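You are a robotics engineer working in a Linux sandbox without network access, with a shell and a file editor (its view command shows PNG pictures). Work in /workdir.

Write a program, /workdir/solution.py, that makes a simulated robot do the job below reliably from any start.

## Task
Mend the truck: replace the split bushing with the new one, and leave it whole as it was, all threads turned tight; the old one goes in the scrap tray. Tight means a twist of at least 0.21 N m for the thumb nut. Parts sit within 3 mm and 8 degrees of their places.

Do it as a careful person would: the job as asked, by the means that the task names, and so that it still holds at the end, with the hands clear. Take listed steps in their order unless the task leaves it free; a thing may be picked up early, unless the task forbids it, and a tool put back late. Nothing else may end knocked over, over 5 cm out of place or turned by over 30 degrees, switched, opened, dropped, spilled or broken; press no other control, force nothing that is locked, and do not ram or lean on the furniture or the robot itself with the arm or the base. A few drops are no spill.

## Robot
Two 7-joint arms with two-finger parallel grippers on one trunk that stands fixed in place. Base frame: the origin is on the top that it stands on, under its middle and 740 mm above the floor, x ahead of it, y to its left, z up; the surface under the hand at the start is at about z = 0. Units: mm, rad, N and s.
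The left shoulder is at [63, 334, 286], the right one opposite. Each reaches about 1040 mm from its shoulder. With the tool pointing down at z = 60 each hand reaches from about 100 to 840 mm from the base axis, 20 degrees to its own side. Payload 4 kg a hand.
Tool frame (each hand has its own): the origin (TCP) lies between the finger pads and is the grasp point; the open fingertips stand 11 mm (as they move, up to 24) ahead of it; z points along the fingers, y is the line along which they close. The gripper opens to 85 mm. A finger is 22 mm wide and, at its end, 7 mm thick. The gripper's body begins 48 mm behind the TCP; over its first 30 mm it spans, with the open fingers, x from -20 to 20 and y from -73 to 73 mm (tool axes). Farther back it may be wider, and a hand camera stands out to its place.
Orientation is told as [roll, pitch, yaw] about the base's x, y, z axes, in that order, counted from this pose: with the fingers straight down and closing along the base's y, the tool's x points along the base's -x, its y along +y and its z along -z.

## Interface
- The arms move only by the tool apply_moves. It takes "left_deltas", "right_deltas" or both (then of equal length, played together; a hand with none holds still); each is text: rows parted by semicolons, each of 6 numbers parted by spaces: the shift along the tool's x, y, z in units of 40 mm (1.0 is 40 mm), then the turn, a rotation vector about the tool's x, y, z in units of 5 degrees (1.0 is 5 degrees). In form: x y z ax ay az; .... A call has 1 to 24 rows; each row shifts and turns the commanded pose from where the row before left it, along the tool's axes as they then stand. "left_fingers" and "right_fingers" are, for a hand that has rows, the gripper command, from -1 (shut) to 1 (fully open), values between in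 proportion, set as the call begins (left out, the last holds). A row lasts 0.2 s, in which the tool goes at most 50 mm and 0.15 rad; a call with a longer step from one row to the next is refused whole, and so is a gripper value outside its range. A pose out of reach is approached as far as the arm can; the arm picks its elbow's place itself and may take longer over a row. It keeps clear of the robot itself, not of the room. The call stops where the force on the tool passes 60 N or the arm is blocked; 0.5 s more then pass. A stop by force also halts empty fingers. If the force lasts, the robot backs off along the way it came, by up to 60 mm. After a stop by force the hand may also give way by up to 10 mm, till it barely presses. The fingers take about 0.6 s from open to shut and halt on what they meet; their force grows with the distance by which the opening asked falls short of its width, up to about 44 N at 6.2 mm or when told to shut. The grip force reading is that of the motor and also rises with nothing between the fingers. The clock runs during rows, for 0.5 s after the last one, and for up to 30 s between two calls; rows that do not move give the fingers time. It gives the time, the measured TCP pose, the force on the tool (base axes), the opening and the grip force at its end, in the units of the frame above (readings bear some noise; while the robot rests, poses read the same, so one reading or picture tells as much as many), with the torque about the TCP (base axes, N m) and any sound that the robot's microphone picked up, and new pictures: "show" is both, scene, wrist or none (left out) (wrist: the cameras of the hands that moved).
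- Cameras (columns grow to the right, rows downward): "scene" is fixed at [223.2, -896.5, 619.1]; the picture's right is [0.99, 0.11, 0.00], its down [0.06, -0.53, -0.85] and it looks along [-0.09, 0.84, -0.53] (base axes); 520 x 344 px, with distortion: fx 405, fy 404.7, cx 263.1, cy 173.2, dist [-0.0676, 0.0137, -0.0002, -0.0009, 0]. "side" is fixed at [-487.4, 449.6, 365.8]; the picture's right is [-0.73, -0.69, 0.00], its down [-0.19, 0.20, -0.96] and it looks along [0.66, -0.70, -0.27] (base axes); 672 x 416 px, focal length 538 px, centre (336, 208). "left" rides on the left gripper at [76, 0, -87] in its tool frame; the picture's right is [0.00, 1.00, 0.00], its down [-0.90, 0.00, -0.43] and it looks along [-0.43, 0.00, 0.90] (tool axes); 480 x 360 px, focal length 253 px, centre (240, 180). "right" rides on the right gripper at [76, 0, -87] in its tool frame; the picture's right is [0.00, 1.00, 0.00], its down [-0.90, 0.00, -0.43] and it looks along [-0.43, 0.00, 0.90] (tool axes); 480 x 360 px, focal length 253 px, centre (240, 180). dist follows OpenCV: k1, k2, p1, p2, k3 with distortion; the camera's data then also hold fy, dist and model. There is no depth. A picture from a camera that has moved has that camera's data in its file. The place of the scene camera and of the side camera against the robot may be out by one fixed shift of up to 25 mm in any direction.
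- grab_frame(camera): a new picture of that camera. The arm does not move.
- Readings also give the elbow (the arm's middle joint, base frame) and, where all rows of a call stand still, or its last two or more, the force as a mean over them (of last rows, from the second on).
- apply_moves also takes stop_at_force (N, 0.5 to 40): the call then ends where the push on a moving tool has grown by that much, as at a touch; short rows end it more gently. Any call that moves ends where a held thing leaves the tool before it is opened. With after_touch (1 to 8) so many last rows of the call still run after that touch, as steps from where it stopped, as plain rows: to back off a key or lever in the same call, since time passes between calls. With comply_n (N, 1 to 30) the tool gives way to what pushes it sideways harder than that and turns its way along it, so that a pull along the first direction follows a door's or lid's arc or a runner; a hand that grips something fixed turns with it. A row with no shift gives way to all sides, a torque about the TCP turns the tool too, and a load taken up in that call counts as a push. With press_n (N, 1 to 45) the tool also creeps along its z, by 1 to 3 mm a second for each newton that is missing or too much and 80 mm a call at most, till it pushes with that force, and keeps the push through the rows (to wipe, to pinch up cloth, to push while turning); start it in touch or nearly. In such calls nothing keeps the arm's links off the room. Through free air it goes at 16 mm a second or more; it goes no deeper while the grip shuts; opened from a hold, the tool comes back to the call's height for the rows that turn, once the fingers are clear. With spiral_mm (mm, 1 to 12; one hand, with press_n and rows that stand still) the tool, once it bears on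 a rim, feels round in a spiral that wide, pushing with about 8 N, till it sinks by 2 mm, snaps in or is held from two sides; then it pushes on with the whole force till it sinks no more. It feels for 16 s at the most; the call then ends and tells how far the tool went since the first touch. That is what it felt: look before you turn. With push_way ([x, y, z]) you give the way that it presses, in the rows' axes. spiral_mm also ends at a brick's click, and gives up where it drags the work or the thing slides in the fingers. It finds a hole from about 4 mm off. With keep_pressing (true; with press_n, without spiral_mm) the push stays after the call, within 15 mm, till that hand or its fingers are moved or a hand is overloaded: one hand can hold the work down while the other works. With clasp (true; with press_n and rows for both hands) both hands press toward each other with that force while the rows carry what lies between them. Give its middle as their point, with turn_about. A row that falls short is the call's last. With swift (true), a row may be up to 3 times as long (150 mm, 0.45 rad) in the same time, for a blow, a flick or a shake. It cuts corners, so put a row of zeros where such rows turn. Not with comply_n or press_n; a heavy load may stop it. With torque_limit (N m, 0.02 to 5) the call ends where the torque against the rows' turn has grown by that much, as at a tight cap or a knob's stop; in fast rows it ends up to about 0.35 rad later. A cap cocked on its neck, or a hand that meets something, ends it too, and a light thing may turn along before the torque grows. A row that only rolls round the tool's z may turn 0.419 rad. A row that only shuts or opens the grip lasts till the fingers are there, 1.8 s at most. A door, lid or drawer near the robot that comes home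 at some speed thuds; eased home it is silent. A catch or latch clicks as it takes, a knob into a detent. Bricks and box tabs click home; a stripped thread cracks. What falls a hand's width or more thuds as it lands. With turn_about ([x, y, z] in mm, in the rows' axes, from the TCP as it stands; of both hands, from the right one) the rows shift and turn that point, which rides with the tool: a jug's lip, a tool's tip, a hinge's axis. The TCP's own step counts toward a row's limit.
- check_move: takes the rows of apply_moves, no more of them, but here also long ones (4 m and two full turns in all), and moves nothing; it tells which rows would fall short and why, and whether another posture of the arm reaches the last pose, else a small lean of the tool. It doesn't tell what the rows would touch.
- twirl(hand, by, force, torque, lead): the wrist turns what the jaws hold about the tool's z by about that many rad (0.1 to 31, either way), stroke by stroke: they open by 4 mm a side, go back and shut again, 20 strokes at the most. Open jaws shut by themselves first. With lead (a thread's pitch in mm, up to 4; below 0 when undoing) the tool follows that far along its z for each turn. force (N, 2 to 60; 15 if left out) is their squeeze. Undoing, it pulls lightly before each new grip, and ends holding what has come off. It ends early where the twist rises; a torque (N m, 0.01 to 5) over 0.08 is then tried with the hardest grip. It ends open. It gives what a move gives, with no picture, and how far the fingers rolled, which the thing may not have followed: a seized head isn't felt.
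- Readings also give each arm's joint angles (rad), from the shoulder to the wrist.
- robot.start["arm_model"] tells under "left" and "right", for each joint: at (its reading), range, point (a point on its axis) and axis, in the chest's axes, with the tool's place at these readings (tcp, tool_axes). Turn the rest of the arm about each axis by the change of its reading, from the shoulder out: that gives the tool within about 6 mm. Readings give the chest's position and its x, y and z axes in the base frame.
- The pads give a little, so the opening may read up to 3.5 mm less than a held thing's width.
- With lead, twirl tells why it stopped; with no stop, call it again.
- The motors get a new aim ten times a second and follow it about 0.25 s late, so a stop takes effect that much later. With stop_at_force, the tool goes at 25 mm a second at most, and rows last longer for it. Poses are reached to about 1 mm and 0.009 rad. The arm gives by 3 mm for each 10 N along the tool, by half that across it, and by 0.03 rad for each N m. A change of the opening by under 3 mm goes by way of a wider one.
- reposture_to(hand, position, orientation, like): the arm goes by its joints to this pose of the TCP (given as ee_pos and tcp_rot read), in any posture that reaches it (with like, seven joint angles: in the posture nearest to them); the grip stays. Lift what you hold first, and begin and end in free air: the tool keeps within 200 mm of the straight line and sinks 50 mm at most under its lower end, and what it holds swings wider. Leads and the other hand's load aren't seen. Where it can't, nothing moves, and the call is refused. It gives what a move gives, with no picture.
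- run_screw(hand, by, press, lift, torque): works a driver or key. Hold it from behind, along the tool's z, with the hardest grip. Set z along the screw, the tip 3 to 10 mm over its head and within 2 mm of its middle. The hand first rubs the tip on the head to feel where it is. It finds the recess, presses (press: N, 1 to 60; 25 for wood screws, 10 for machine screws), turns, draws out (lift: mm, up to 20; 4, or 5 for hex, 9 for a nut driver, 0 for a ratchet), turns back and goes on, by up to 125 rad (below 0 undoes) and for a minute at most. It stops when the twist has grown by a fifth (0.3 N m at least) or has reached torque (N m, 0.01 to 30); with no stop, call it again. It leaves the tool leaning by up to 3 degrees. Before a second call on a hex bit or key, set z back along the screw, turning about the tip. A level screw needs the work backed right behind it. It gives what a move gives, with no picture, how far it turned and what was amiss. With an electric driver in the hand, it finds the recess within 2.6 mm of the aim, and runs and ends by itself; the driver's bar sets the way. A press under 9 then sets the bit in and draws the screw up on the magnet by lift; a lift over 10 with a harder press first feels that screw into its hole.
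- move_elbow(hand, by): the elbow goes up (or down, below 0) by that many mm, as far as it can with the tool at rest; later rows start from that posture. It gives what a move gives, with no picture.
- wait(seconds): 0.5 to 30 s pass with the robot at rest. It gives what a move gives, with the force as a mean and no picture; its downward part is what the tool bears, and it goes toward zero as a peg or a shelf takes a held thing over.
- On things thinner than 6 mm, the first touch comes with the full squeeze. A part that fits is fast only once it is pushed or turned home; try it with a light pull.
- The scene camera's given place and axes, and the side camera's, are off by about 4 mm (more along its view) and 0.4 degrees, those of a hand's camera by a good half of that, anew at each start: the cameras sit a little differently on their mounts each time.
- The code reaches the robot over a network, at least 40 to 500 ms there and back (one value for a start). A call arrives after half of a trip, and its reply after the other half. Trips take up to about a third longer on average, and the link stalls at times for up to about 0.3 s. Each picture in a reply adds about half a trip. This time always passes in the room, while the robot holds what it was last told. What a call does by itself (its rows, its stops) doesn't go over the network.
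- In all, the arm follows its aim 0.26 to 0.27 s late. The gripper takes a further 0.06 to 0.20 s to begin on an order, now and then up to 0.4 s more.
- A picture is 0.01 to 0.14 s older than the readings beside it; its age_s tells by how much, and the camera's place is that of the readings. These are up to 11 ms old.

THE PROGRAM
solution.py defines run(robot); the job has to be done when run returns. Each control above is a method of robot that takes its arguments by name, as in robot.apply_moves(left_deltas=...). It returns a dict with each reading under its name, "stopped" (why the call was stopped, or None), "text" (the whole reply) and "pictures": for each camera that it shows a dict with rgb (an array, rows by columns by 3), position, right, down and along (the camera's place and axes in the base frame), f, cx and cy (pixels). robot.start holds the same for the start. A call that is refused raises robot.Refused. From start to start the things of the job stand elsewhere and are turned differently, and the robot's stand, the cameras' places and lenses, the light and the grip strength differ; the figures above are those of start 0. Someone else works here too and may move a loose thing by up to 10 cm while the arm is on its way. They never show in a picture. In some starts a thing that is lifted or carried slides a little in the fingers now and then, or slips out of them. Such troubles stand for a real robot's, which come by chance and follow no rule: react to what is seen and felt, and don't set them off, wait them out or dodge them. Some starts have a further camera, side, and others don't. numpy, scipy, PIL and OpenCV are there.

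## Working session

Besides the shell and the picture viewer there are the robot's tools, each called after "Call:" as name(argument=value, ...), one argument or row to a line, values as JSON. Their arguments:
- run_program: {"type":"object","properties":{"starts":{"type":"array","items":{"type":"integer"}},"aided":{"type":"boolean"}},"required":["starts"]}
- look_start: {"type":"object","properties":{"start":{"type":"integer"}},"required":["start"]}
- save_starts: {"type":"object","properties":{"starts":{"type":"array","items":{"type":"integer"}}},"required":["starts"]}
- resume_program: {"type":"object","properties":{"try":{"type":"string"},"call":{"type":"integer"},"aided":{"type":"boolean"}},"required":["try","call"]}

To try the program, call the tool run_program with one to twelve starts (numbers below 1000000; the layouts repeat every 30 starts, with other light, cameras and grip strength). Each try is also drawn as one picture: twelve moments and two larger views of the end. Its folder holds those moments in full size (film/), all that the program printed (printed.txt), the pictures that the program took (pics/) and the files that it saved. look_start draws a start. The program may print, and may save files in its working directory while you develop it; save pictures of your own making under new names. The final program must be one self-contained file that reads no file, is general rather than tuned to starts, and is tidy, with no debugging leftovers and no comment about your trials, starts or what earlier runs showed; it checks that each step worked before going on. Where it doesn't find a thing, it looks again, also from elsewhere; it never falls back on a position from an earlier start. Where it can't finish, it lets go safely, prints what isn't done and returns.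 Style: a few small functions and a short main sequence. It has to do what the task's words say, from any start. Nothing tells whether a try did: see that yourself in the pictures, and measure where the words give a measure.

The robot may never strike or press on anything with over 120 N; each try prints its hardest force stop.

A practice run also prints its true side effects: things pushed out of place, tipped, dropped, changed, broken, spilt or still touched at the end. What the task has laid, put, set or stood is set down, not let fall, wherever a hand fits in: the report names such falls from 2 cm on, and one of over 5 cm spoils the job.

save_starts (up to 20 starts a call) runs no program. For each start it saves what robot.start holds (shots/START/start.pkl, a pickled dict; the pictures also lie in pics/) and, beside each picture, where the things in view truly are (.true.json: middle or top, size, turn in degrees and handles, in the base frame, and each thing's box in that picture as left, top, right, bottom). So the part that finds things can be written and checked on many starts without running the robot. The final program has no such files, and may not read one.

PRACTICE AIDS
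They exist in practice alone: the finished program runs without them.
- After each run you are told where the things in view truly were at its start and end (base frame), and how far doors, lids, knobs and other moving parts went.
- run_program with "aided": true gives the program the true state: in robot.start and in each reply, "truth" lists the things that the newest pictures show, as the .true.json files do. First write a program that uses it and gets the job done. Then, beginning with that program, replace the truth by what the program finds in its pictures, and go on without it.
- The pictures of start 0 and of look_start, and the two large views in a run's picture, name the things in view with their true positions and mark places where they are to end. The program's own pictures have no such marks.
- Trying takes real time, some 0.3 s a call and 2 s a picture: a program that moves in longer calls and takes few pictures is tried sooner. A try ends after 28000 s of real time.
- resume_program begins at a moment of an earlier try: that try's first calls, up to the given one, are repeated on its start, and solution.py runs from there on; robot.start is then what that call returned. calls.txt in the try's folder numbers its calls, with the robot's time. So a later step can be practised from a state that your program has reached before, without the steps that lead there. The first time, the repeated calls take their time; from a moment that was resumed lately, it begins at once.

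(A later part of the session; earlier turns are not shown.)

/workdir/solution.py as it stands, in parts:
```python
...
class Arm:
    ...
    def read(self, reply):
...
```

```bash
cd /workdir && cat src/6_job.py
```

```text
class Workshop:
    """The two arms, what they have seen, and the ways of moving among the things."""

    def __init__(self, robot):
        self.robot, self.bench = robot, Bench()
        self.arms = [Arm(robot, "left"), Arm(robot, "right")]
        self.arm, self.helper = self.arms
        self.truck, self.tray, self.hanger = Truck(), Tray(), Hanger()
        along_axle = dict(pin_turns=(0, math.pi), pin_lean=11 * DEG)
        self.nut = Nut("thumb nut", "black", 79, 16, 29.4, (14.1, 9.0), sided=True, lift=7, pin_lean=0)
        self.washer = Ring("thick washer", "steel", 73, 6, 26.7, (13.4, 12.0), lift=0.5, **along_axle)
        self.cone = Ring("cone bushing", "red", 61, 12, 24.3, (10.55, 12.2), sided=True, **along_axle)
        self.old = Ring("split bushing", "brown", 40, 15, 24.6, (12.55, 12.1))
        self.new = Ring("new bushing", "orange", 40, 15, 24.6, (12.55, 12.1))
        self.nut.stop = THREAD_TOP
        self.parts = [self.nut, self.washer, self.cone, self.hanger, self.old, self.new]
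        self.reserved, self.tried = np.zeros((0, 3)), []

    def other(self, arm):
        return self.arms[arm is self.arms[0]]

    def seat(self, part):
        return self.truck.pose @ frame(part.seat * UP)

    def on_pin(self, part):
        return norm((part.pose - self.truck.pose)[:2, 3]) < 6 and part.pose[2, 3] > part.seat - 6

    def others(self, part):
        """Points on the other parts, but for the rings on the kingpin."""
        others = [other for other in self.parts if other is not part and other.pose is not None]
        return np.concatenate([np.zeros((0, 3))] + [carry(other.pose, other.bulk) for other in others
                                                    if other is self.hanger or not self.on_pin(other)])

    def clash(self, arm, margin, part=None):
        """A measure of how deep the hand and its load reach into things at a pose."""
        things = np.maximum(self.bench.height, self.bench.heights_of(self.others(part or arm.load)))
        pin = np.zeros(3) if self.truck.pose is None else self.truck.pose[:3, 3]
        with_pin = np.maximum(things, self.bench.heights_of(pin + self.nut.bulk + (PIN_TOP - self.nut.height) * UP))
        hull = np.r_[HAND, carry(arm.held, arm.load.bulk)] if arm.load else HAND

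        def depth(pose):
            points = carry(pose, hull)
            heights = with_pin if margin or norm((pose[:3, 3] - pin)[:2]) > 70 else things
            return np.clip(heights[self.bench.cells(points)] + margin - points[:, 2], 0, 40).sum()
        return depth

    def routes(self, arm, target):
        """Ways across to above the target, the lowest first: direct, or with the arm drawn in while it swings."""
        lowest = max(arm.aim[2, 3], target[2, 3])
        heights = np.arange(lowest, max(lowest, 320) + 30, 30)
        for z in heights:
            yield [arm.raised(end, z) for end in (arm.aim, target)]
        for radius, z in itertools.product((450, 320), heights[::-2][::-1]):
            ends = [arm.raised(end, z) for end in (arm.aim, target)]
            bends = [at_height(arm.from_polar(np.r_[min(polar[0], radius), polar[1:]]), z) for polar in map(arm.polar, ends)]
            if all(map(arm.reaches, bends)):
                yield [ends[0], *bends, ends[1]]

    def route(self, arm, target):
        """Waypoints to the target, by the first way that is free or else the least obstructed one, and its cost."""
        if alike(arm.aim, target, 25, 10 * DEG):
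            return [target], 0.0
        depth, rated = self.clash(arm, 25), []
        for route in self.routes(arm, target):
            clash = max(depth(pose) for leg in zip(route, route[1:]) for pose in arm.path(*leg, 30))
            rated.append((route + [target], clash + 0.2 * route[0][2, 3] + 10 * len(route)))
            if not clash:
                return rated[-1]
        return min(rated, key=lambda pair: pair[1])

    def travel(self, arm, target):
        for waypoint in self.route(arm, target)[0][:-1]:
            arm.go(waypoint, within=8)
            arm.settle()
        if self.clash(arm, 0)(target) and arm.feel(target, 8, 6):
            arm.move(shifted(arm.aim, 30 * UP))
            raise Trouble(f"something is in the {arm.side} hand's way")
        arm.go(target)

    def choose(self, arm, options, part=None):
        """Of the options (cost, hover pose, final pose, ...) the best whose way the arm can follow, without its cost."""
        depth, other = self.clash(arm, 0, part), self.other(arm)

        def rating(option):
            cost, hover, final = option[:3]
            return (cost + depth(hover) + 0.5 * depth(final) + 4 * abs(arm.polar(hover)[3] - arm.polar(arm.aim)[3])
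                    + 300 * sum(alike(final, tried, 30, 40 * DEG) for tried in self.tried))

        feasible = (option for option in options if arm.reaches(option[1]) and arm.reaches(option[2])
                    and not other.crowds(option[1]) and depth(option[1]) < 400)
        ranked = sorted(itertools.islice(feasible, 400), key=rating)
        for first in range(0, min(len(ranked), 120), 30):
            routed = [(option, *self.route(arm, option[1])) for option in ranked[first:first + 30]]
            for option, route, cost in sorted(routed, key=lambda entry: rating(entry[0]) + entry[2]):
                if arm.can_follow(route + [option[2]], other):
                    log(f"       chosen, cost {rating(option):.0f}, clash {depth(option[1]):.0f} {depth(option[2]):.0f} top {route[0][2, 3]:.0f} legs {len(route)} way {cost - 0.2 * route[0][2, 3] - 10 * (len(route) - 1):.0f}")  #DEBUG
                    return option[1:]
        return None

    def approach(self, arm, options):
        """Takes the hand to the best option's hover pose, and gives its final pose."""
        choice = self.choose(arm, options)
        if choice is None:
            raise Trouble(f"the {arm.side} hand finds no way to its aim")
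        self.travel(arm, choice[0])
        return choice[1]

    def make_way_for(self, arm):
        other = self.other(arm)
        rest = other.tucked
        if self.truck.pose is not None:
            rest = max(rest, other.home, key=lambda pose: norm((pose - self.truck.pose)[:2, 3]))
        if not alike(other.pose, rest, 20, 10 * DEG):
            self.travel(other, rest)

    def orbit(self, arm, place, z, rolls=(45, 135, 225, 315)):
        """Views from above a place, to all sides."""
        polar = arm.polar(frame((*place[:2], z), DOWN))
        polar[0] = np.clip(polar[0], 200, 600)
        if abs(arm.polar(arm.aim)[3] - rolls[0] * DEG) > math.pi * 0.75:
            rolls = rolls[::-1]
        for roll in rolls:
            pose = arm.from_polar(np.r_[polar[:3], roll * DEG, 0, 0, 0])
            if (z > 300 or not self.clash(arm, 10)(pose)) and arm.can_follow(self.route(arm, pose)[0], self.other(arm)):
                self.travel(arm, pose)
                yield arm.look()

    def sight(self, thing, views):
        """Notes where the thing is, if the views show it apart from the other parts and, above all, on bare table."""
        parts = [part for part in self.parts if part.pose is not None]
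        taken = [part.pose for part in parts if part is not thing and not self.on_pin(part)]

        def doubt(pose):
            cell = self.bench.cells(pose[:, 3])
            if thing not in self.parts:
                return 0.0
            if norm((pose - self.truck.pose)[:2, 3]) < 14:
                return float(pose[2, 3] < thing.seat - 6)
            if self.bench.inland[cell] == 0 or any(norm((pose - other)[:3, 3] * (1, 1, 0.5)) < 14 for other in taken):
                return 1.0
            return 0.0 if self.bench.bare[cell] or thing in (self.old, self.new, self.hanger) else 0.1
        return thing.spot(list(views), doubt)

    def search(self, thing):
        """Looks for the thing where it last was, round the truck, and then all over the table."""
        known = [other.pose[:3, 3] for other in (thing, self.truck) if other.pose is not None]
        rounds = [(self.arm, place, z) for place in known for z in (170, 330)]
        for place in sorted(self.bench.viewpoints(), key=lambda place: norm(place - known[0]) if known else 0):
            rounds.append((min(self.arms, key=lambda arm: norm(place - arm.shoulder)), place, 330))
        for arm, place, z in rounds:
            self.make_way_for(arm)
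            if self.sight(thing, self.orbit(arm, place, z)):
                return
        raise Failure(f"the {thing.name} is nowhere to be seen")

    def survey(self):
        """Looks over the table, picks the arm that works, and measures the truck and that arm's camera."""
        views = [View(self.robot.start["pictures"][arm.side], STILL) for arm in self.arms]
        for arm, wrist, yaw in zip(self.arms, ((380, 20, 650), (420, -440, 650)), (0.0, 0.35)):
            arm.go(arm.home)
            for lean in (5 * DEG, 28 * DEG):
                arm.go(frame(wrist, attitude(yaw, lean)) @ frame(WRIST * UP), within=8)
                views.append(arm.look())
        for view in views:
            self.bench.add(view)
        if not self.sight(self.truck, views[2:]):
            self.search(self.truck)
        pin = self.truck.pose[:3, 3]
        self.arm, self.helper = sorted(self.arms, key=lambda arm: abs(norm((pin - arm.shoulder)[:2]) - 440)
                                       + 1000 * (not arm.reaches(arm.upright(pin + 115 * UP, math.pi))))
        self.make_way_for(self.arm)
        close = list(self.orbit(self.arm, pin, 325))
        for view in close:
            self.bench.add(view)
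        self.sight(self.truck, close)
        self.measure_truck(close)
        self.bench.lower(self.truck.pose, (-55, -135), (105, 135), 30)
        close += self.orbit(self.arm, self.truck.pose[:3, 3], 160)
        self.measure_truck(close)
        for thing in (self.new, self.tray):
            if not self.sight(thing, views[2:] + close):
                self.search(thing)
        if self.bench.height[self.bench.cells(carry(self.new.pose, 4 * self.new.bulk))].max() > 60:
            for view in self.orbit(self.arm, self.new.pose[:3, 3], 325):
                self.bench.add(view)
        self.bench.lower(self.truck.pose, (-55, -135), (105, 135), 30)
        self.reserved = carry(self.free_spot(self.arm, self.hanger, Hanger.held)[1] @ Hanger.held, Hanger.bulk)
        cv2.imwrite("bench.png", cv2.resize(np.c_[self.bench.height * 0.9, self.bench.bare * 255.0][::-1, ::-1].astype(np.uint8), None, fx=3, fy=3, interpolation=0))  #DEBUG

    def measure_truck(self, views):
        truck, axle = self.truck, frame(AXLE[0] * X)
        guesses = [truck.pose, spun(truck.pose @ axle, math.pi) @ inv(axle)]
        pose = best_fit(views, truck.shape, guesses, truck.leeway, FAR)[0]
        truck.pose, support, error = fit(views, truck.shape, pose, truck.leeway, (2, 2, 3.5, 0.004, 0.004, 0.004), (6, 6) + NEAR)
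        log("       truck", show(truck.pose), support, error[:3], error[3:] / DEG)  #DEBUG
        if support < 0.45 or len(views) < 4:
            raise Trouble("the truck does not look as it should")
        self.arm.camera_error = self.arm.camera_error + error
        for view in views:
            view.pose = view.pose @ step_of(error)
        for part in self.parts[:-1]:
            part.pose = self.seat(part)
        self.nut.pin_turns = [yaw_and_tilt(inv(truck.pose[:3, :3]) @ self.arm.upright(truck.pose[:3, 3], WOUND)[:3, :3])[0]]

    def free_spot(self, arm, part, held):
        """Hover and final pose for setting the part down on bare table near the truck."""
        taken = np.r_[self.others(part), self.reserved[:0 if part is self.hanger else None]]
        free = self.bench.bare & (self.bench.heights_of(taken) == 0)
        room = ndimage.distance_transform_edt(free) * Bench.CELL
        places = np.insert(Bench.CELLS[::2, ::2][room[::2, ::2] > part.room], 2, 0, axis=1)
        if part is not self.hanger:
            places = np.array([place for place in places if self.arm.reaches(self.arm.upright(place + 25 * UP, math.pi))]).reshape(-1, 3)
        options = []
        for yaw in Ring.turns:
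            pose = spun(np.eye(4), yaw) @ part.lying
            least = room[self.bench.cells(places[:, None] + carry(pose, part.bulk))].min(1)
            costs = (0.2 * norm(places - self.truck.pose[:3, 3], axis=1) + np.maximum(part.room + 30 - least, 0)
                     + 0.3 * np.maximum(160 - self.bench.inland[self.bench.cells(places)], 0))
            options += [(cost, place, pose) for cost, place in zip(costs[least > part.room], places[least > part.room])]
        finals = ((cost, shifted(pose, place) @ inv(held)) for cost, place, pose in sorted(options, key=lambda option: option[0]))
        choice = self.choose(arm, ((cost, shifted(final, 35 * UP), final) for cost, final in finals), part)
        if choice is None:
            raise Trouble(f"there is no room for the {part.name}")
        return choice


class Mechanic(Workshop):
    """The steps of the job."""

    def grips(self, part, for_pin):
        """Options for gripping the part where it is; for_pin keeps those in which it can go on the kingpin."""
        depth = self.clash(self.arm, 0, part)
        if for_pin and (part.tumbles or part.perched) and not self.on_pin(part):
            return
        for lean, turns, held in part.grips():
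            at_pin = [self.seat(part) @ spin @ inv(held) for spin in spins(part.pin_turns)]
            at_pin = [0.5 * depth(pose) for pose in at_pin if abs(lean) <= part.pin_lean and self.arm.reaches(pose)]
            if at_pin or not for_pin:
                cost = 5 * (lean < 0) + (min(at_pin) if for_pin else 0)
                for spin in spins(part.pin_turns) if self.on_pin(part) else turns:
                    final = part.pose @ spin @ inv(held)
                    yield cost + 2 * norm(yaw_and_tilt(final[:3, :3])[1]) / DEG, part.clear(final, 60), final, held

    def hover_over(self, arm, part, for_pin):
        """Brings the open hand over the part as it lies now; gives the grip and the part's pose in it, or None."""
        for _ in range(5):
            choice = self.choose(arm, self.grips(part, for_pin), part)
            if choice is None:
                return None
            hover, grip, held = choice
            self.tried.append(grip)
            self.travel(arm, hover)
            arm.fingers(part.opening)
            if self.on_pin(part) and part is not self.hanger:
                return grip, held
            before = part.pose
            if not self.sight(part, [arm.look()]):
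                self.search(part)
                self.make_way_for(arm)
            elif alike(before, part.pose, 18, 12 * DEG):
                return part.pose @ inv(before) @ grip, held
        raise Trouble(f"the {part.name} does not stay where it was seen")

    def sound(self, arm, ring, grip):
        """Touches what the ring rests on with the open fingertips, and corrects the grip by that."""
        before, ground = ring.pose, grip[2, 3] - ring.level - ring.lift - 1.5
        arm.go(ring.clear(grip, 34), 15)
        arm.slide(ground - 4 - arm.aim[2, 3], 4, 4)
        log(f"       level {ring.level:.1f} -> {arm.position[2] - ground:.1f}")  #DEBUG
        if arm.position[2] - ground > max(ring.level, 0) + 5:
            arm.release(ring)
            raise Trouble(f"something beside the {ring.name} is in the fingers' way")
        ring.bring_to(arm.position[2] - ground)
        return ring.pose @ inv(before) @ grip

    def pick(self, arm, part, for_pin):
        """Grips the part and lifts it clear; False if this hand has no way to it."""
        self.make_way_for(arm)
        choice = self.hover_over(arm, part, for_pin)
        if choice is None:
            return False
        grip, held = choice
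        if self.on_pin(part) or part.perched or part is self.hanger:
            arm.go(part.clear(grip, 34), 15, within=1.2)
        else:
            grip = self.sound(arm, part, grip)
            arm.go(part.clear(grip, 6), 4, within=1.0)
        if arm.feel(grip, 5) and arm.feel(grip, 5) and not alike(arm.pose, grip, 3, 5 * DEG):
            arm.release(part)
            raise Trouble(f"the fingers do not get down to the {part.name}")
        if not arm.shut_on(part):
            self.miss(arm, part)
        arm.load, arm.held = part, shifted(held, row_between(arm.pose, grip)[:3] * (1, 0, 1))
        if not arm.slide(PIN_TOP + 12 - part.seat if self.on_pin(part) else 25, 12, 5):
            arm.release(part)
            raise Trouble(f"the {part.name} does not come free")
        return True

    def miss(self, arm, part):
        arm.release(part)
        part.pose = frame(part.pose[:3, 3] * (1, 1, 0))
        raise Trouble(f"the fingers have missed the {part.name}")

    def take(self, part):
        """Gets the part into the working hand; one that has tumbled or lies out of its way is first laid right."""
        if part is self.nut and self.on_pin(part):
            return self.unscrew()
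        for _ in range(5):
            if self.pick(self.arm, part, for_pin=True):
                return
            arm = next((arm for arm in (self.arm, self.helper) if self.pick(arm, part, for_pin=False)), None)
            if arm is None:
                break
            self.park(part, arm)
        raise Trouble(f"no hand gets at the {part.name}")

    def locate(self, part):
        """Finds a part anew; one that was let go over the kingpin and shows nowhere near is felt for there."""
        if not self.on_pin(part):
            self.search(part)
        elif not self.sight(part, self.orbit(self.arm, part.pose[:3, 3], 170)):
            part.pose = at_height(part.pose, min(part.pose[2, 3], part.stop))
        if self.on_pin(part):
            part.pose = at_height(self.seat(part), np.clip(part.pose[2, 3], part.seat, PIN_TOP))

    def transfer(self, part, put):
        """Takes the part and puts it away, anew after each trouble."""
        self.tried = []
        for attempt in range(8):
            try:
                if self.helper.load:
                    self.park(part, self.helper)
                if not self.arm.load:
                    if attempt:
                        self.locate(part)
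                    if part is self.old and self.tray.holds(part):
                        return
                    self.take(part)
                return put(part)
            except Trouble as trouble:
                print(f"Trying again: {trouble}.")
        raise Failure(f"the {part.name} could not be put in its place")

    def set_down(self, arm, final, floor):
        """Lowers the load till it bears on the floor under the final pose, lets go, and sees where it lies."""
        part = arm.load
        self.tried.append(final)
        rest = final[2, 3] + floor - carry(final @ arm.held, part.bulk)[:, 2].min()
        arm.go(at_height(final, rest + 30), 15)
        if arm.slide(-38, 3, 4) or arm.position[2] > rest + 15:
            arm.go(shifted(final, 35 * UP), 15)
            raise Trouble(f"the {part.name} does not come to rest where it should")
        arm.release(part)
        if not self.sight(part, [arm.look()]):
            self.sight(part, self.orbit(arm, part.pose[:3, 3], 170))

    def park(self, part, arm=None):
        arm = arm or self.arm
        hover, final = self.free_spot(arm, part, arm.held)
        self.travel(arm, hover)
        self.set_down(arm, final, 0.0)

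    def scrap(self, part):
        arm, grasp = self.arm, frame(-carry(self.arm.held, part.height / 2 * UP))
        for _ in range(3):
            middle = self.tray.pose[:3, 3]
            finals = [(abs(lean) + 5 * (lean < 0), frame(middle + 14 * UP, attitude(yaw, lean * DEG)) @ grasp)
                      for lean in range(-30, 31, 10) for yaw in np.arange(18) * 20 * DEG]
            final = self.approach(arm, [(cost, shifted(final, 70 * UP), final) for cost, final in finals])
            if not self.sight(self.tray, [arm.look()]):
                self.search(self.tray)
            elif norm(self.tray.pose[:3, 3] - middle) < 15:
                self.set_down(arm, shifted(final, self.tray.pose[:3, 3] - middle), self.tray.floor)
                break
        if arm.load or not self.tray.holds(part):
            raise Trouble(f"the {part.name} is not in the tray")

    def find_pin(self, seat):
        """Pecks and wiggles round the kingpin's top with the held part; tells whether that has gone onto it."""
        arm = self.arm
        if not arm.slide(PIN_TOP + 3 - arm.load_height(), 5, 3):
            return False
        for i in range(12):
            arm.go(at_height(shifted(seat, math.sqrt(0.8 * i) * way(2.4 * i)), PIN_TOP + 3) @ inv(arm.held), 4, within=1.0)
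            touched = arm.feel(shifted(arm.aim, -8 * UP), 4, step=1.2)
            if not touched or arm.load_height() < PIN_TOP - 3 or arm.load is not self.hanger and arm.wiggle(2, 3.5) > 1.8:
                return True
        return False

    def thread(self, part):
        """Feels the part down the kingpin; if it has slid in the fingers or sticks, it is laid down for a new grip."""
        arm = self.arm
        finals = [at_height(self.seat(part), part.stop) @ spin @ inv(arm.held) for spin in spins(part.pin_turns)]
        seat = self.approach(arm, [(0, shifted(final, (PIN_TOP + 14 - part.stop) * UP), final) for final in finals]) @ arm.held
        seen = part.in_hand(arm.look(), arm.pose @ arm.held)
        if seen is not None:
            arm.held = inv(arm.pose) @ seen
            if self.find_pin(seat):
                for force in (4, 5, 7):
                    arm.slide(part.stop - 4 - arm.load_height(), force, 2)
                    if abs(arm.load_height() - part.stop) < 2.5:
                        return
            if not arm.slide(PIN_TOP + 14 - arm.load_height(), 12, 4):
                arm.release(part)
                raise Trouble(f"the {part.name} sticks on the kingpin")
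        self.park(part)
        raise Trouble(f"the {part.name} " + ("has slid in the fingers" if seen is None else "does not go down the kingpin"))

    def mount(self, part):
        self.thread(part)
        self.arm.release(part)
        part.pose = self.seat(part)
        if part is self.hanger and not (self.sight(part, [self.arm.look()]) and alike(part.pose, self.seat(part), 3.5, 6.5 * DEG)):
            raise Trouble("the wheel hanger does not sit in its place")

    def regrip_nut(self, roll):
        """Opens the fingers, winds the wrist to this roll and grips the nut anew."""
        arm, nut = self.arm, self.nut
        arm.load = None
        arm.fingers(nut.opening)
        arm.roll(arm.polar(arm.aim)[3] - roll)
        if abs(arm.joints[2]) > 1.4:
            arm.go(shifted(arm.aim, 60 * UP), 15)
            arm.settle()
            arm.go(shifted(arm.aim, -30 * UP), 15, within=1.5)
        arm.go(arm.upright(carry(nut.pose, nut.grip(0)[:3, 3]), roll), 6, within=1.0)
        if not arm.shut_on(nut):
            self.miss(arm, nut)

    def stroke(self, angle, **options):
        """Turns the gripped nut and follows it along the thread; tells whether the twist stopped that."""
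        arm, nut = self.arm, self.nut
        height = np.clip(nut.pose[2, 3] - angle / TAU * PITCH, nut.seat, THREAD_TOP)
        if angle > 0:
            arm.move(shifted(arm.aim, -UP))
        nut.pose = at_height(self.seat(nut), height)
        return arm.roll(angle, **options)

    def unscrew(self):
        arm, nut = self.arm, self.nut
        self.travel(arm, arm.upright(self.truck.pose[:3, 3] + 155 * UP, UNWOUND))
        for _ in range(16):
            self.regrip_nut(UNWOUND)
            self.stroke(UNWOUND - WOUND)
            if nut.pose[2, 3] > THREAD_TOP - 1.5 and not arm.feel(shifted(arm.aim, 6 * UP), 5, step=1.5):
                arm.load, arm.held = nut, inv(nut.grip(0))
                return arm.go(shifted(arm.aim, 14 * UP), 5)
        arm.release(nut)
        raise Trouble("the thumb nut does not come off")

    def screw_on(self, nut):
        arm = self.arm
        self.thread(nut)
        arm.load, nut.pose = None, at_height(self.seat(nut), THREAD_TOP)
        for _ in range(18):
            if self.stroke(WOUND - UNWOUND, torque_limit=0.15) and self.tighten():
                return arm.release(nut)
            self.regrip_nut(WOUND)
        arm.release(nut)
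        raise Trouble("the thumb nut does not get tight")

    def tighten(self):
        arm = self.arm
        arm.read(self.robot.twirl(hand=arm.side, by=1.2, force=30, torque=TIGHT, lead=PITCH))
        arm.aim = arm.pose
        log_move(arm, 0)  #DEBUG
        return "rose to the torque" in str(arm.reply["stopped"])

    def inspect(self):
        """Measures the nut and the hanger on the finished truck."""
        views = list(self.orbit(self.arm, self.truck.pose[:3, 3], 155))
        for part, leeway in ((self.nut, (1, 1, 4, 0, 0, 0)), (self.hanger, (3, 3, 3, 0.03, 0.01, 0.1))):
            pose, support, _ = fit(views, part.shape, self.seat(part), leeway, reaches=(8, 8) + NEAR)
            log(f"       inspect {part.name} {support:.2f}", row_between(self.seat(part), pose))  #DEBUG
            if not alike(pose, self.seat(part), 3, 8 * DEG):
                raise Failure(f"the {part.name} is not in its place")

    def withdraw(self):
        """Sets down whatever is still held and takes the hands clear."""
        for arm in self.arms:
            try:
                if arm.load:
                    self.park(arm.load, arm)
            except (Failure, self.robot.Refused):
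                with contextlib.suppress(Trouble):
                    if arm.load:
                        arm.slide(10 - arm.position[2], 4, 4)
                        arm.release(arm.load)
            if arm.width < 33:
                arm.fingers(Ring.opening)
            arm.move(at_height(arm.aim, max(arm.position[2], 240)))


def run(robot):
    job = Mechanic(robot)
    steps = [("find the truck, the new bushing and the scrap tray", job.survey)]
    moves = [(part, "take off", job.park) for part in (job.nut, job.washer, job.cone, job.hanger)]
    moves += [(job.old, "scrap", job.scrap)]
    moves += [(part, "mount", job.mount) for part in (job.new, job.hanger, job.cone, job.washer)]
    moves += [(job.nut, "screw on", job.screw_on)]
    steps += [(f"{verb} the {part.name}", functools.partial(job.transfer, part, put)) for part, verb, put in moves]
    steps += [("check the finished truck", job.inspect)]
    try:
        while steps:
            log("==", steps[0][0])  #DEBUG
            steps[0][1]()
            steps.pop(0)
    except (Failure, robot.Refused) as failure:
        print(f"Stopped: {failure}. Not done: {'; '.join(name for name, _ in steps)}.")
    job.withdraw()
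```

```bash
cd /workdir && cat src/*.py > solution.py && python -c "import ast;ast.parse(open('solution.py').read())" && cp -r src src_022 && cat dev/t11.py dev/d2.py dev/log.sh dev/ed.py; ls runs | tail -30
```

```text
exec(open('/workdir/dev/d2.py').read())
def setup(run):
    L=records(run); job=Workshop(FR())
    V=[view(l['file'],np.array(L[12]['err']) if l['side']==L[12]['side'] else STILL) for l in L[:12]]
    for v in V[:8]: job.bench.add(v)
    job.sight(job.truck,V[4:8]); job.measure_truck(V[4:]); 
    return L,job,V
if __name__=='__main__':
    L,job,V=setup('021_start66')
    t0=time.time(); job.sight(job.new,V[2:]); print(time.time()-t0, L[0]['T']['new bushing'])
    for a in (12,16):
        job.nut.pose=frame((276,-361,0))
        t0=time.time(); job.sight(job.nut,[view(l['file'],np.array(l['err'])) for l in L[a:a+4]]); print(time.time()-t0,carry(job.nut.pose,8*UP),job.nut.pose[:3,2],L[a]['T']['thumb nut'],job.nut.perched,job.nut.level)
exec(open('/workdir/dev/lab.py').read())
class FR:
    def __init__(s):
        import pickle
        s.start=pickle.load(open(sorted(glob.glob('/workdir/shots/*/start.pkl'))[0],'rb'))
W=Workshop(FR())
PART={p.name:p for p in W.parts}
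def records(run):
    L=[json.loads(l) for l in open(f'/workdir/runs/{run}/looks.jsonl')]
    P=pics(run)
    P=[p for p in P if not os.path.basename(p).startswith('000_')] if len(P)>len(L) else P
    assert len(P)==len(L),(run,len(P),len(L))
    for f,l in zip(P,L):
        l['file']=f; l['T']={t['name']:t for t in l['truth']}
    return L
#!/bin/bash
# short log of a run
f=/workdir/runs/$1/log.txt; [ -f $f ] || f=/workdir/runs/$1/printed.txt
cat $f | grep -v "stroke\|regrip_nut\|shut_on\|check \[\|WARN\|None\|fingers<\|release<" | sed -e 's/..stopped in row \([0-9]*\).*the force on the tool changed.*/touch\1/' -e 's/ Tz[-0-9.]* / /' -e 's/  */ /g' -e "s/'stops so far[^']*'//" -e 's/ sw[-0-9]* j\[[^]]*\]//' | cut -c1-200
def sub(p, *pairs):
    p='/workdir/src/'+p; s=open(p).read()
    for a,b in pairs:
        assert s.count(a)==1,(p,a,s.count(a))
        s=s.replace(a,b)
    open(p,'w').write(s)
def cut(p, start, end, new):
    p='/workdir/src/'+p; s=open(p).read(); a=s.index(start); b=s.index(end,a) if end else len(s)
    open(p,'w').write(s[:a]+new+s[b:])
G,A,V,F,T,J='1_geo.py','2_arm.py','3_view.py','4_fit.py','5_things.py','6_job.py'
018_start46
018_start49
018_start50
018_start58
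018_start82
019_start33
019_start34
019_start36
019_start37
019_start42
019_start44
019_start49
019_start58
020_start39
020_start42
020_start58
021_start60
021_start61
021_start62
021_start63
021_start64
021_start65
021_start66
021_start67
021_start68
021_start69
021_start70
021_start71
022_start60
022_start70
```

Call:
run_program(
  starts=[72,73,74,75,76,77,78,79,80,81,83,84],
  aided=true,
)

```text
start 72: the program ran to its end; ended at 1261 s after 623 calls; force stops 0; side effects: none; picture: runs/023_start72/film.png
truly, at the start (base frame, mm): new bushing middle [390.0, -525.0, 8.0], turned 167.0 degrees; wheel hanger middle [328.0, -379.0, 67.0], turned -45.0 degrees; cone bushing middle [311.0, -396.0, 67.0], turned -45.0 degrees; thick washer middle [311.0, -396.0, 76.0], turned -45.0 degrees; thumb nut middle [311.0, -396.0, 87.0], turned -45.0 degrees; split bushing middle [311.0, -396.0, 48.0], turned -45.0 degrees; truck scrap top [64.0, -177.0, 4.0], turned -45.0 degrees; leaflet middle [524.0, -280.0, 133.0], turned -42.0 degrees; sun stick middle [297.0, 71.0, 9.0], turned -134.0 degrees
truly, at the end (base frame, mm): new bushing middle [311.0, -396.0, 47.0], turned 180.0 degrees; wheel hanger middle [329.0, -379.0, 67.0], turned -45.0 degrees; cone bushing middle [311.0, -396.0, 67.0], turned -53.0 degrees; thick washer middle [311.0, -396.0, 76.0], turned -174.0 degrees; thumb nut middle [311.0, -396.0, 87.0], turned -53.0 degrees; split bushing middle [66.0, -177.0, 12.0], turned -60.0 degrees; truck scrap top [64.0, -177.0, 4.0], turned -45.0 degrees; leaflet middle [524.0, -280.0, 133.0], turned -42.0 degrees; sun stick middle [297.0, 71.0, 9.0], turned -134.0 degrees; scrap tray middle [64.0, -177.0, 14.0], turned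 -45.0 degrees; peg board middle [573.0, -629.0, 11.0], turned -45.0 degrees
Trying again: the thick washer has slipped out of the fingers.
Trying again: something beside the thick washer is in the fingers' way.
Trying again: something beside the thick washer is in the fingers' way.
Trying again: something beside the thick washer is in the fingers' way.
Trying again: the right hand does not get to [ 352. -475.   59.].
Trying again: something beside the thick washer is in the fingers' way.
Trying again: the thumb nut has slipped out of the fingers.

start 73: the program ran to its end; ended at 804 s after 435 calls; force stops 0; side effects: none; picture: runs/023_start73/film.png
truly, at the start (base frame, mm): new bushing middle [402.0, -551.0, 8.0], turned -90.0 degrees; wheel hanger middle [293.0, -344.0, 67.0], turned -45.0 degrees; cone bushing middle [276.0, -361.0, 67.0], turned -45.0 degrees; thick washer middle [276.0, -361.0, 76.0], turned -45.0 degrees; thumb nut middle [276.0, -361.0, 87.0], turned -45.0 degrees; split bushing middle [276.0, -361.0, 48.0], turned -45.0 degrees; truck scrap top [28.0, -141.0, 4.0], turned -45.0 degrees; leaflet middle [541.0, -155.0, 133.0], turned -48.0 degrees; peg board middle [537.0, -594.0, 11.0], turned -45.0 degrees; sun stick middle [262.0, 106.0, 9.0], turned -134.0 degrees
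truly, at the end (base frame, mm): new bushing middle [275.0, -360.0, 47.0], turned 164.0 degrees; wheel hanger middle [293.0, -343.0, 67.0], turned -46.0 degrees; cone bushing middle [275.0, -360.0, 67.0], turned 48.0 degrees; thick washer middle [275.0, -361.0, 76.0], turned -135.0 degrees; thumb nut middle [276.0, -361.0, 87.0], turned 91.0 degrees; split bushing middle [25.0, -142.0, 12.0], turned 159.0 degrees; truck scrap top [29.0, -141.0, 4.0], turned -45.0 degrees; sun stick middle [262.0, 106.0, 9.0], turned -134.0 degrees; leaflet middle [541.0, -155.0, 133.0], turned -48.0 degrees; scrap tray middle [29.0, -141.0, 14.0], turned -45.0 degrees; peg board middle [537.0, -594.0, 11.0], turned -45.0 degrees

start 74: the program ran to its end; ended at 813 s after 408 calls; force stops 0; side effects: none; picture: runs/023_start74/film.png
truly, at the start (base frame, mm): new bushing middle [501.0, -612.0, 18.0], turned -57.0 degrees; wheel hanger middle [363.0, -414.0, 67.0], turned -45.0 degrees; cone bushing middle [346.0, -431.0, 67.0], turned -45.0 degrees; thick washer middle [346.0, -431.0, 76.0], turned -45.0 degrees; thumb nut middle [346.0, -431.0, 87.0], turned -45.0 degrees; split bushing middle [346.0, -431.0, 48.0], turned -45.0 degrees; truck scrap top [99.0, -212.0, 4.0], turned -45.0 degrees; leaflet middle [559.0, -229.0, 133.0], turned -53.0 degrees; sun stick middle [332.0, 35.0, 9.0], turned -134.0 degrees; peg board middle [460.0, -643.0, 11.0], turned -29.0 degrees; scrap tray middle [99.0, -212.0, 14.0], turned -45.0 degrees
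truly, at the end (base frame, mm): new bushing middle [347.0, -431.0, 47.0], turned -95.0 degrees; wheel hanger middle [364.0, -414.0, 67.0], turned -45.0 degrees; cone bushing middle [346.0, -432.0, 67.0], turned -44.0 degrees; thick washer middle [346.0, -431.0, 76.0], turned -44.0 degrees; thumb nut middle [346.0, -431.0, 87.0], turned -98.0 degrees; split bushing middle [101.0, -211.0, 12.0], turned 145.0 degrees; truck scrap top [99.0, -212.0, 4.0], turned -45.0 degrees; leaflet middle [559.0, -229.0, 133.0], turned -53.0 degrees; peg board middle [453.0, -641.0, 11.0], turned -28.0 degrees; sun stick middle [332.0, 35.0, 9.0], turned -134.0 degrees; scrap tray middle [99.0, -212.0, 14.0], turned -45.0 degrees
Trying again: the fingers have missed the new bushing.

start 75: the program ran to its end; ended at 879 s after 429 calls; force stops 0; side effects: none; picture: runs/023_start75/film.png
truly, at the start (base frame, mm): new bushing middle [445.0, -431.0, 8.0], turned 104.0 degrees; wheel hanger middle [293.0, -344.0, 67.0], turned -45.0 degrees; cone bushing middle [276.0, -361.0, 67.0], turned -45.0 degrees; thick washer middle [276.0, -361.0, 76.0], turned -45.0 degrees; thumb nut middle [276.0, -361.0, 87.0], turned -45.0 degrees; split bushing middle [276.0, -361.0, 48.0], turned -45.0 degrees; leaflet middle [445.0, -123.0, 133.0], turned -48.0 degrees; peg board middle [537.0, -594.0, 11.0], turned -45.0 degrees; sun stick middle [262.0, 106.0, 9.0], turned -134.0 degrees
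truly, at the end (base frame, mm): new bushing middle [276.0, -361.0, 47.0], turned 145.0 degrees; wheel hanger middle [293.0, -343.0, 67.0], turned -45.0 degrees; cone bushing middle [275.0, -361.0, 67.0], turned 167.0 degrees; thick washer middle [275.0, -361.0, 76.0], turned -45.0 degrees; thumb nut middle [276.0, -361.0, 87.0], turned 57.0 degrees; split bushing middle [28.0, -140.0, 12.0], turned 91.0 degrees; truck scrap top [28.0, -142.0, 4.0], turned -45.0 degrees; leaflet middle [445.0, -123.0, 133.0], turned -48.0 degrees; sun stick middle [262.0, 106.0, 9.0], turned -134.0 degrees; scrap tray middle [28.0, -142.0, 14.0], turned -45.0 degrees; peg board middle [537.0, -594.0, 11.0], turned -45.0 degrees
Trying again: the fingers have missed the new bushing.

start 76: the program ran to its end; ended at 915 s after 437 calls; force stops 0; side effects: none; picture: runs/023_start76/film.png
truly, at the start (base frame, mm): new bushing middle [569.0, -433.0, 18.0], turned -15.0 degrees; wheel hanger middle [293.0, -344.0, 67.0], turned -45.0 degrees; cone bushing middle [276.0, -361.0, 67.0], turned -45.0 degrees; thick washer middle [276.0, -361.0, 76.0], turned -45.0 degrees; thumb nut middle [276.0, -361.0, 87.0], turned -45.0 degrees; split bushing middle [276.0, -361.0, 48.0], turned -45.0 degrees; truck scrap top [28.0, -141.0, 4.0], turned -45.0 degrees; leaflet middle [389.0, -139.0, 133.0], turned -45.0 degrees; peg board middle [611.0, -499.0, 11.0], turned -24.0 degrees; sun stick middle [262.0, 106.0, 9.0], turned -134.0 degrees
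truly, at the end (base frame, mm): new bushing middle [276.0, -361.0, 47.0], turned -1.0 degrees; wheel hanger middle [293.0, -343.0, 67.0], turned -45.0 degrees; cone bushing middle [276.0, -361.0, 67.0], turned -14.0 degrees; thick washer middle [275.0, -361.0, 76.0], turned -46.0 degrees; thumb nut middle [276.0, -361.0, 87.0], turned 78.0 degrees; split bushing middle [29.0, -141.0, 12.0], turned 131.0 degrees; truck scrap top [28.0, -141.0, 4.0], turned -45.0 degrees; leaflet middle [389.0, -139.0, 133.0], turned -45.0 degrees; sun stick middle [262.0, 106.0, 9.0], turned -134.0 degrees; scrap tray middle [28.0, -141.0, 14.0], turned -45.0 degrees; peg board middle [611.0, -499.0, 11.0], turned -24.0 degrees

start 77: the program ran to its end; ended at 833 s after 478 calls; force stops 0; side effects: none; picture: runs/023_start77/film.png
truly, at the start (base frame, mm): new bushing middle [437.0, -526.0, 8.0], turned -138.0 degrees; wheel hanger middle [293.0, -344.0, 67.0], turned -45.0 degrees; cone bushing middle [276.0, -361.0, 67.0], turned -45.0 degrees; thick washer middle [276.0, -361.0, 76.0], turned -45.0 degrees; thumb nut middle [276.0, -361.0, 87.0], turned -45.0 degrees; split bushing middle [276.0, -361.0, 48.0], turned -45.0 degrees; truck scrap top [28.0, -141.0, 4.0], turned -45.0 degrees; leaflet middle [512.0, -123.0, 133.0], turned -29.0 degrees; peg board middle [537.0, -594.0, 11.0], turned -45.0 degrees; sun stick middle [262.0, 106.0, 9.0], turned -134.0 degrees
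truly, at the end (base frame, mm): new bushing middle [276.0, -360.0, 47.0], turned -91.0 degrees; wheel hanger middle [293.0, -343.0, 67.0], turned -46.0 degrees; cone bushing middle [275.0, -361.0, 67.0], turned -44.0 degrees; thick washer middle [275.0, -361.0, 76.0], turned -16.0 degrees; thumb nut middle [276.0, -361.0, 87.0], turned -83.0 degrees; split bushing middle [29.0, -140.0, 12.0], turned -50.0 degrees; truck scrap top [28.0, -141.0, 4.0], turned -45.0 degrees; sun stick middle [262.0, 106.0, 9.0], turned -134.0 degrees; leaflet middle [512.0, -123.0, 133.0], turned -29.0 degrees; scrap tray middle [28.0, -141.0, 14.0], turned -45.0 degrees; peg board middle [537.0, -594.0, 11.0], turned -45.0 degrees
Trying again: something beside the new bushing is in the fingers' way.

start 78: the program ran to its end; ended at 892 s after 472 calls; force stops 0; side effects: none; picture: runs/023_start78/film.png
truly, at the start (base frame, mm): new bushing middle [434.0, -452.0, 8.0], turned -147.0 degrees; wheel hanger middle [293.0, -344.0, 67.0], turned -45.0 degrees; cone bushing middle [276.0, -361.0, 67.0], turned -45.0 degrees; thick washer middle [276.0, -361.0, 76.0], turned -45.0 degrees; thumb nut middle [276.0, -361.0, 87.0], turned -45.0 degrees; split bushing middle [276.0, -361.0, 48.0], turned -45.0 degrees; truck scrap top [28.0, -141.0, 4.0], turned -45.0 degrees; leaflet middle [464.0, -140.0, 133.0], turned -36.0 degrees; peg board middle [537.0, -594.0, 11.0], turned -45.0 degrees
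truly, at the end (base frame, mm): new bushing middle [276.0, -360.0, 47.0], turned 138.0 degrees; wheel hanger middle [293.0, -343.0, 67.0], turned -46.0 degrees; cone bushing middle [275.0, -361.0, 67.0], turned 52.0 degrees; thick washer middle [275.0, -361.0, 76.0], turned 14.0 degrees; thumb nut middle [276.0, -361.0, 87.0], turned 76.0 degrees; split bushing middle [31.0, -140.0, 12.0], turned 107.0 degrees; truck scrap top [28.0, -141.0, 4.0], turned -45.0 degrees; leaflet middle [464.0, -140.0, 133.0], turned -36.0 degrees; sun stick middle [262.0, 106.0, 9.0], turned -134.0 degrees; scrap tray middle [28.0, -141.0, 14.0], turned -45.0 degrees; peg board middle [537.0, -594.0, 11.0], turned -45.0 degrees
Trying again: the wheel hanger has slipped out of the fingers.
Trying again: the fingers have missed the cone bushing.

start 79: the program ran to its end; ended at 768 s after 406 calls; force stops 0; side effects: none; picture: runs/023_start79/film.png
truly, at the start (base frame, mm): new bushing middle [407.0, -621.0, 18.0], turned -113.0 degrees; wheel hanger middle [293.0, -344.0, 67.0], turned -45.0 degrees; cone bushing middle [276.0, -361.0, 67.0], turned -45.0 degrees; thick washer middle [276.0, -361.0, 76.0], turned -45.0 degrees; thumb nut middle [276.0, -361.0, 87.0], turned -45.0 degrees; split bushing middle [276.0, -361.0, 48.0], turned -45.0 degrees; leaflet middle [578.0, -190.0, 133.0], turned -60.0 degrees; peg board middle [407.0, -631.0, 11.0], turned -51.0 degrees; sun stick middle [262.0, 106.0, 9.0], turned -134.0 degrees
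truly, at the end (base frame, mm): new bushing middle [276.0, -360.0, 47.0], turned 171.0 degrees; wheel hanger middle [293.0, -343.0, 67.0], turned -46.0 degrees; cone bushing middle [275.0, -361.0, 67.0], turned 14.0 degrees; thick washer middle [275.0, -361.0, 76.0], turned -136.0 degrees; thumb nut middle [276.0, -361.0, 87.0], turned 25.0 degrees; split bushing middle [27.0, -142.0, 12.0], turned 160.0 degrees; truck scrap top [28.0, -141.0, 4.0], turned -45.0 degrees; sun stick middle [262.0, 106.0, 9.0], turned -134.0 degrees; leaflet middle [578.0, -190.0, 133.0], turned -60.0 degrees; peg board middle [407.0, -631.0, 11.0], turned -51.0 degrees; scrap tray middle [28.0, -141.0, 14.0], turned -45.0 degrees

start 80: the program ran to its end; ended at 677 s after 422 calls; force stops 0; side effects: none; picture: runs/023_start80/film.png
truly, at the start (base frame, mm): new bushing middle [263.0, -175.0, 8.0], turned -157.0 degrees; wheel hanger middle [164.0, -150.0, 67.0], turned -90.0 degrees; cone bushing middle [140.0, -150.0, 67.0], turned -90.0 degrees; thick washer middle [140.0, -150.0, 76.0], turned -90.0 degrees; thumb nut middle [140.0, -150.0, 87.0], turned -90.0 degrees; truck scrap top [120.0, 180.0, 4.0], turned -90.0 degrees; leaflet middle [445.0, -265.0, 133.0], turned -90.0 degrees; sun stick middle [460.0, 190.0, 9.0], turned -179.0 degrees
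truly, at the end (base frame, mm): new bushing middle [140.0, -150.0, 47.0], turned -157.0 degrees; wheel hanger middle [165.0, -150.0, 67.0], turned -91.0 degrees; cone bushing middle [140.0, -150.0, 67.0], turned 120.0 degrees; thick washer middle [140.0, -150.0, 76.0], turned 149.0 degrees; thumb nut middle [140.0, -150.0, 87.0], turned 130.0 degrees; split bushing middle [119.0, 187.0, 12.0], turned 40.0 degrees; truck scrap top [120.0, 180.0, 4.0], turned -90.0 degrees; leaflet middle [445.0, -265.0, 133.0], turned -90.0 degrees; scrap tray middle [120.0, 180.0, 14.0], turned -90.0 degrees; peg board middle [160.0, -500.0, 11.0], turned -90.0 degrees
Trying again: the left hand does not get to [ 240. -339.  146.].

start 81: the program ran to its end; ended at 759 s after 420 calls; force stops 0; side effects: none; picture: runs/023_start81/film.png
truly, at the start (base frame, mm): new bushing middle [190.0, -355.0, 8.0], turned 15.0 degrees; wheel hanger middle [164.0, -150.0, 67.0], turned -90.0 degrees; cone bushing middle [140.0, -150.0, 67.0], turned -90.0 degrees; thick washer middle [140.0, -150.0, 76.0], turned -90.0 degrees; thumb nut middle [140.0, -150.0, 87.0], turned -90.0 degrees; split bushing middle [140.0, -150.0, 48.0], turned -90.0 degrees; truck scrap top [120.0, 180.0, 4.0], turned -90.0 degrees; leaflet middle [466.0, -223.0, 133.0], turned -78.0 degrees; peg board middle [160.0, -500.0, 11.0], turned -90.0 degrees; sun stick middle [460.0, 190.0, 9.0], turned -179.0 degrees
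truly, at the end (base frame, mm): new bushing middle [140.0, -150.0, 47.0], turned 29.0 degrees; wheel hanger middle [165.0, -150.0, 67.0], turned -90.0 degrees; cone bushing middle [140.0, -150.0, 67.0], turned 119.0 degrees; thick washer middle [140.0, -150.0, 76.0], turned -95.0 degrees; thumb nut middle [140.0, -150.0, 87.0], turned 129.0 degrees; split bushing middle [123.0, 182.0, 12.0], turned 37.0 degrees; truck scrap top [120.0, 180.0, 4.0], turned -90.0 degrees; leaflet middle [466.0, -223.0, 133.0], turned -78.0 degrees; scrap tray middle [120.0, 180.0, 14.0], turned -90.0 degrees; peg board middle [160.0, -500.0, 11.0], turned -90.0 degrees
Trying again: the thick washer has slipped out of the fingers.

start 83: the program ran to its end; ended at 723 s after 405 calls; force stops 0; side effects: none; picture: runs/023_start83/film.png
truly, at the start (base frame, mm): new bushing middle [379.0, -547.0, 8.0], turned -90.0 degrees; wheel hanger middle [363.0, -414.0, 67.0], turned -45.0 degrees; cone bushing middle [346.0, -431.0, 67.0], turned -45.0 degrees; thick washer middle [346.0, -431.0, 76.0], turned -45.0 degrees; thumb nut middle [346.0, -431.0, 87.0], turned -45.0 degrees; split bushing middle [346.0, -431.0, 48.0], turned -45.0 degrees; truck scrap top [99.0, -212.0, 4.0], turned -45.0 degrees; leaflet middle [600.0, -295.0, 133.0], turned -33.0 degrees; sun stick middle [332.0, 35.0, 9.0], turned -134.0 degrees
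truly, at the end (base frame, mm): new bushing middle [346.0, -431.0, 47.0], turned -70.0 degrees; wheel hanger middle [364.0, -414.0, 67.0], turned -46.0 degrees; cone bushing middle [346.0, -431.0, 67.0], turned -46.0 degrees; thick washer middle [346.0, -432.0, 76.0], turned -41.0 degrees; thumb nut middle [346.0, -431.0, 87.0], turned -169.0 degrees; split bushing middle [97.0, -215.0, 12.0], turned 76.0 degrees; truck scrap top [99.0, -213.0, 4.0], turned -45.0 degrees; leaflet middle [600.0, -295.0, 133.0], turned -33.0 degrees; sun stick middle [332.0, 35.0, 9.0], turned -134.0 degrees; scrap tray middle [99.0, -213.0, 14.0], turned -45.0 degrees; peg board middle [608.0, -665.0, 11.0], turned -45.0 degrees

start 84: the program ran to its end; ended at 790 s after 427 calls; force stops 0; side effects: none; picture: runs/023_start84/film.png
truly, at the start (base frame, mm): new bushing middle [356.0, -525.0, 8.0], turned -68.0 degrees; wheel hanger middle [293.0, -344.0, 67.0], turned -45.0 degrees; cone bushing middle [276.0, -361.0, 67.0], turned -45.0 degrees; thick washer middle [276.0, -361.0, 76.0], turned -45.0 degrees; thumb nut middle [276.0, -361.0, 87.0], turned -45.0 degrees; split bushing middle [276.0, -361.0, 48.0], turned -45.0 degrees; leaflet middle [555.0, -175.0, 133.0], turned -36.0 degrees; peg board middle [537.0, -594.0, 11.0], turned -45.0 degrees
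truly, at the end (base frame, mm): new bushing middle [276.0, -361.0, 47.0], turned -63.0 degrees; wheel hanger middle [293.0, -343.0, 67.0], turned -45.0 degrees; cone bushing middle [275.0, -360.0, 67.0], turned -44.0 degrees; thick washer middle [275.0, -361.0, 76.0], turned -47.0 degrees; thumb nut middle [276.0, -361.0, 87.0], turned 92.0 degrees; split bushing middle [25.0, -139.0, 12.0], turned 72.0 degrees; truck scrap top [28.0, -142.0, 4.0], turned -45.0 degrees; leaflet middle [555.0, -175.0, 133.0], turned -36.0 degrees; sun stick middle [262.0, 106.0, 9.0], turned -134.0 degrees; scrap tray middle [28.0, -142.0, 14.0], turned -45.0 degrees; peg board middle [537.0, -594.0, 11.0], turned -45.0 degrees
Trying again: the thick washer has slipped out of the fingers.
```

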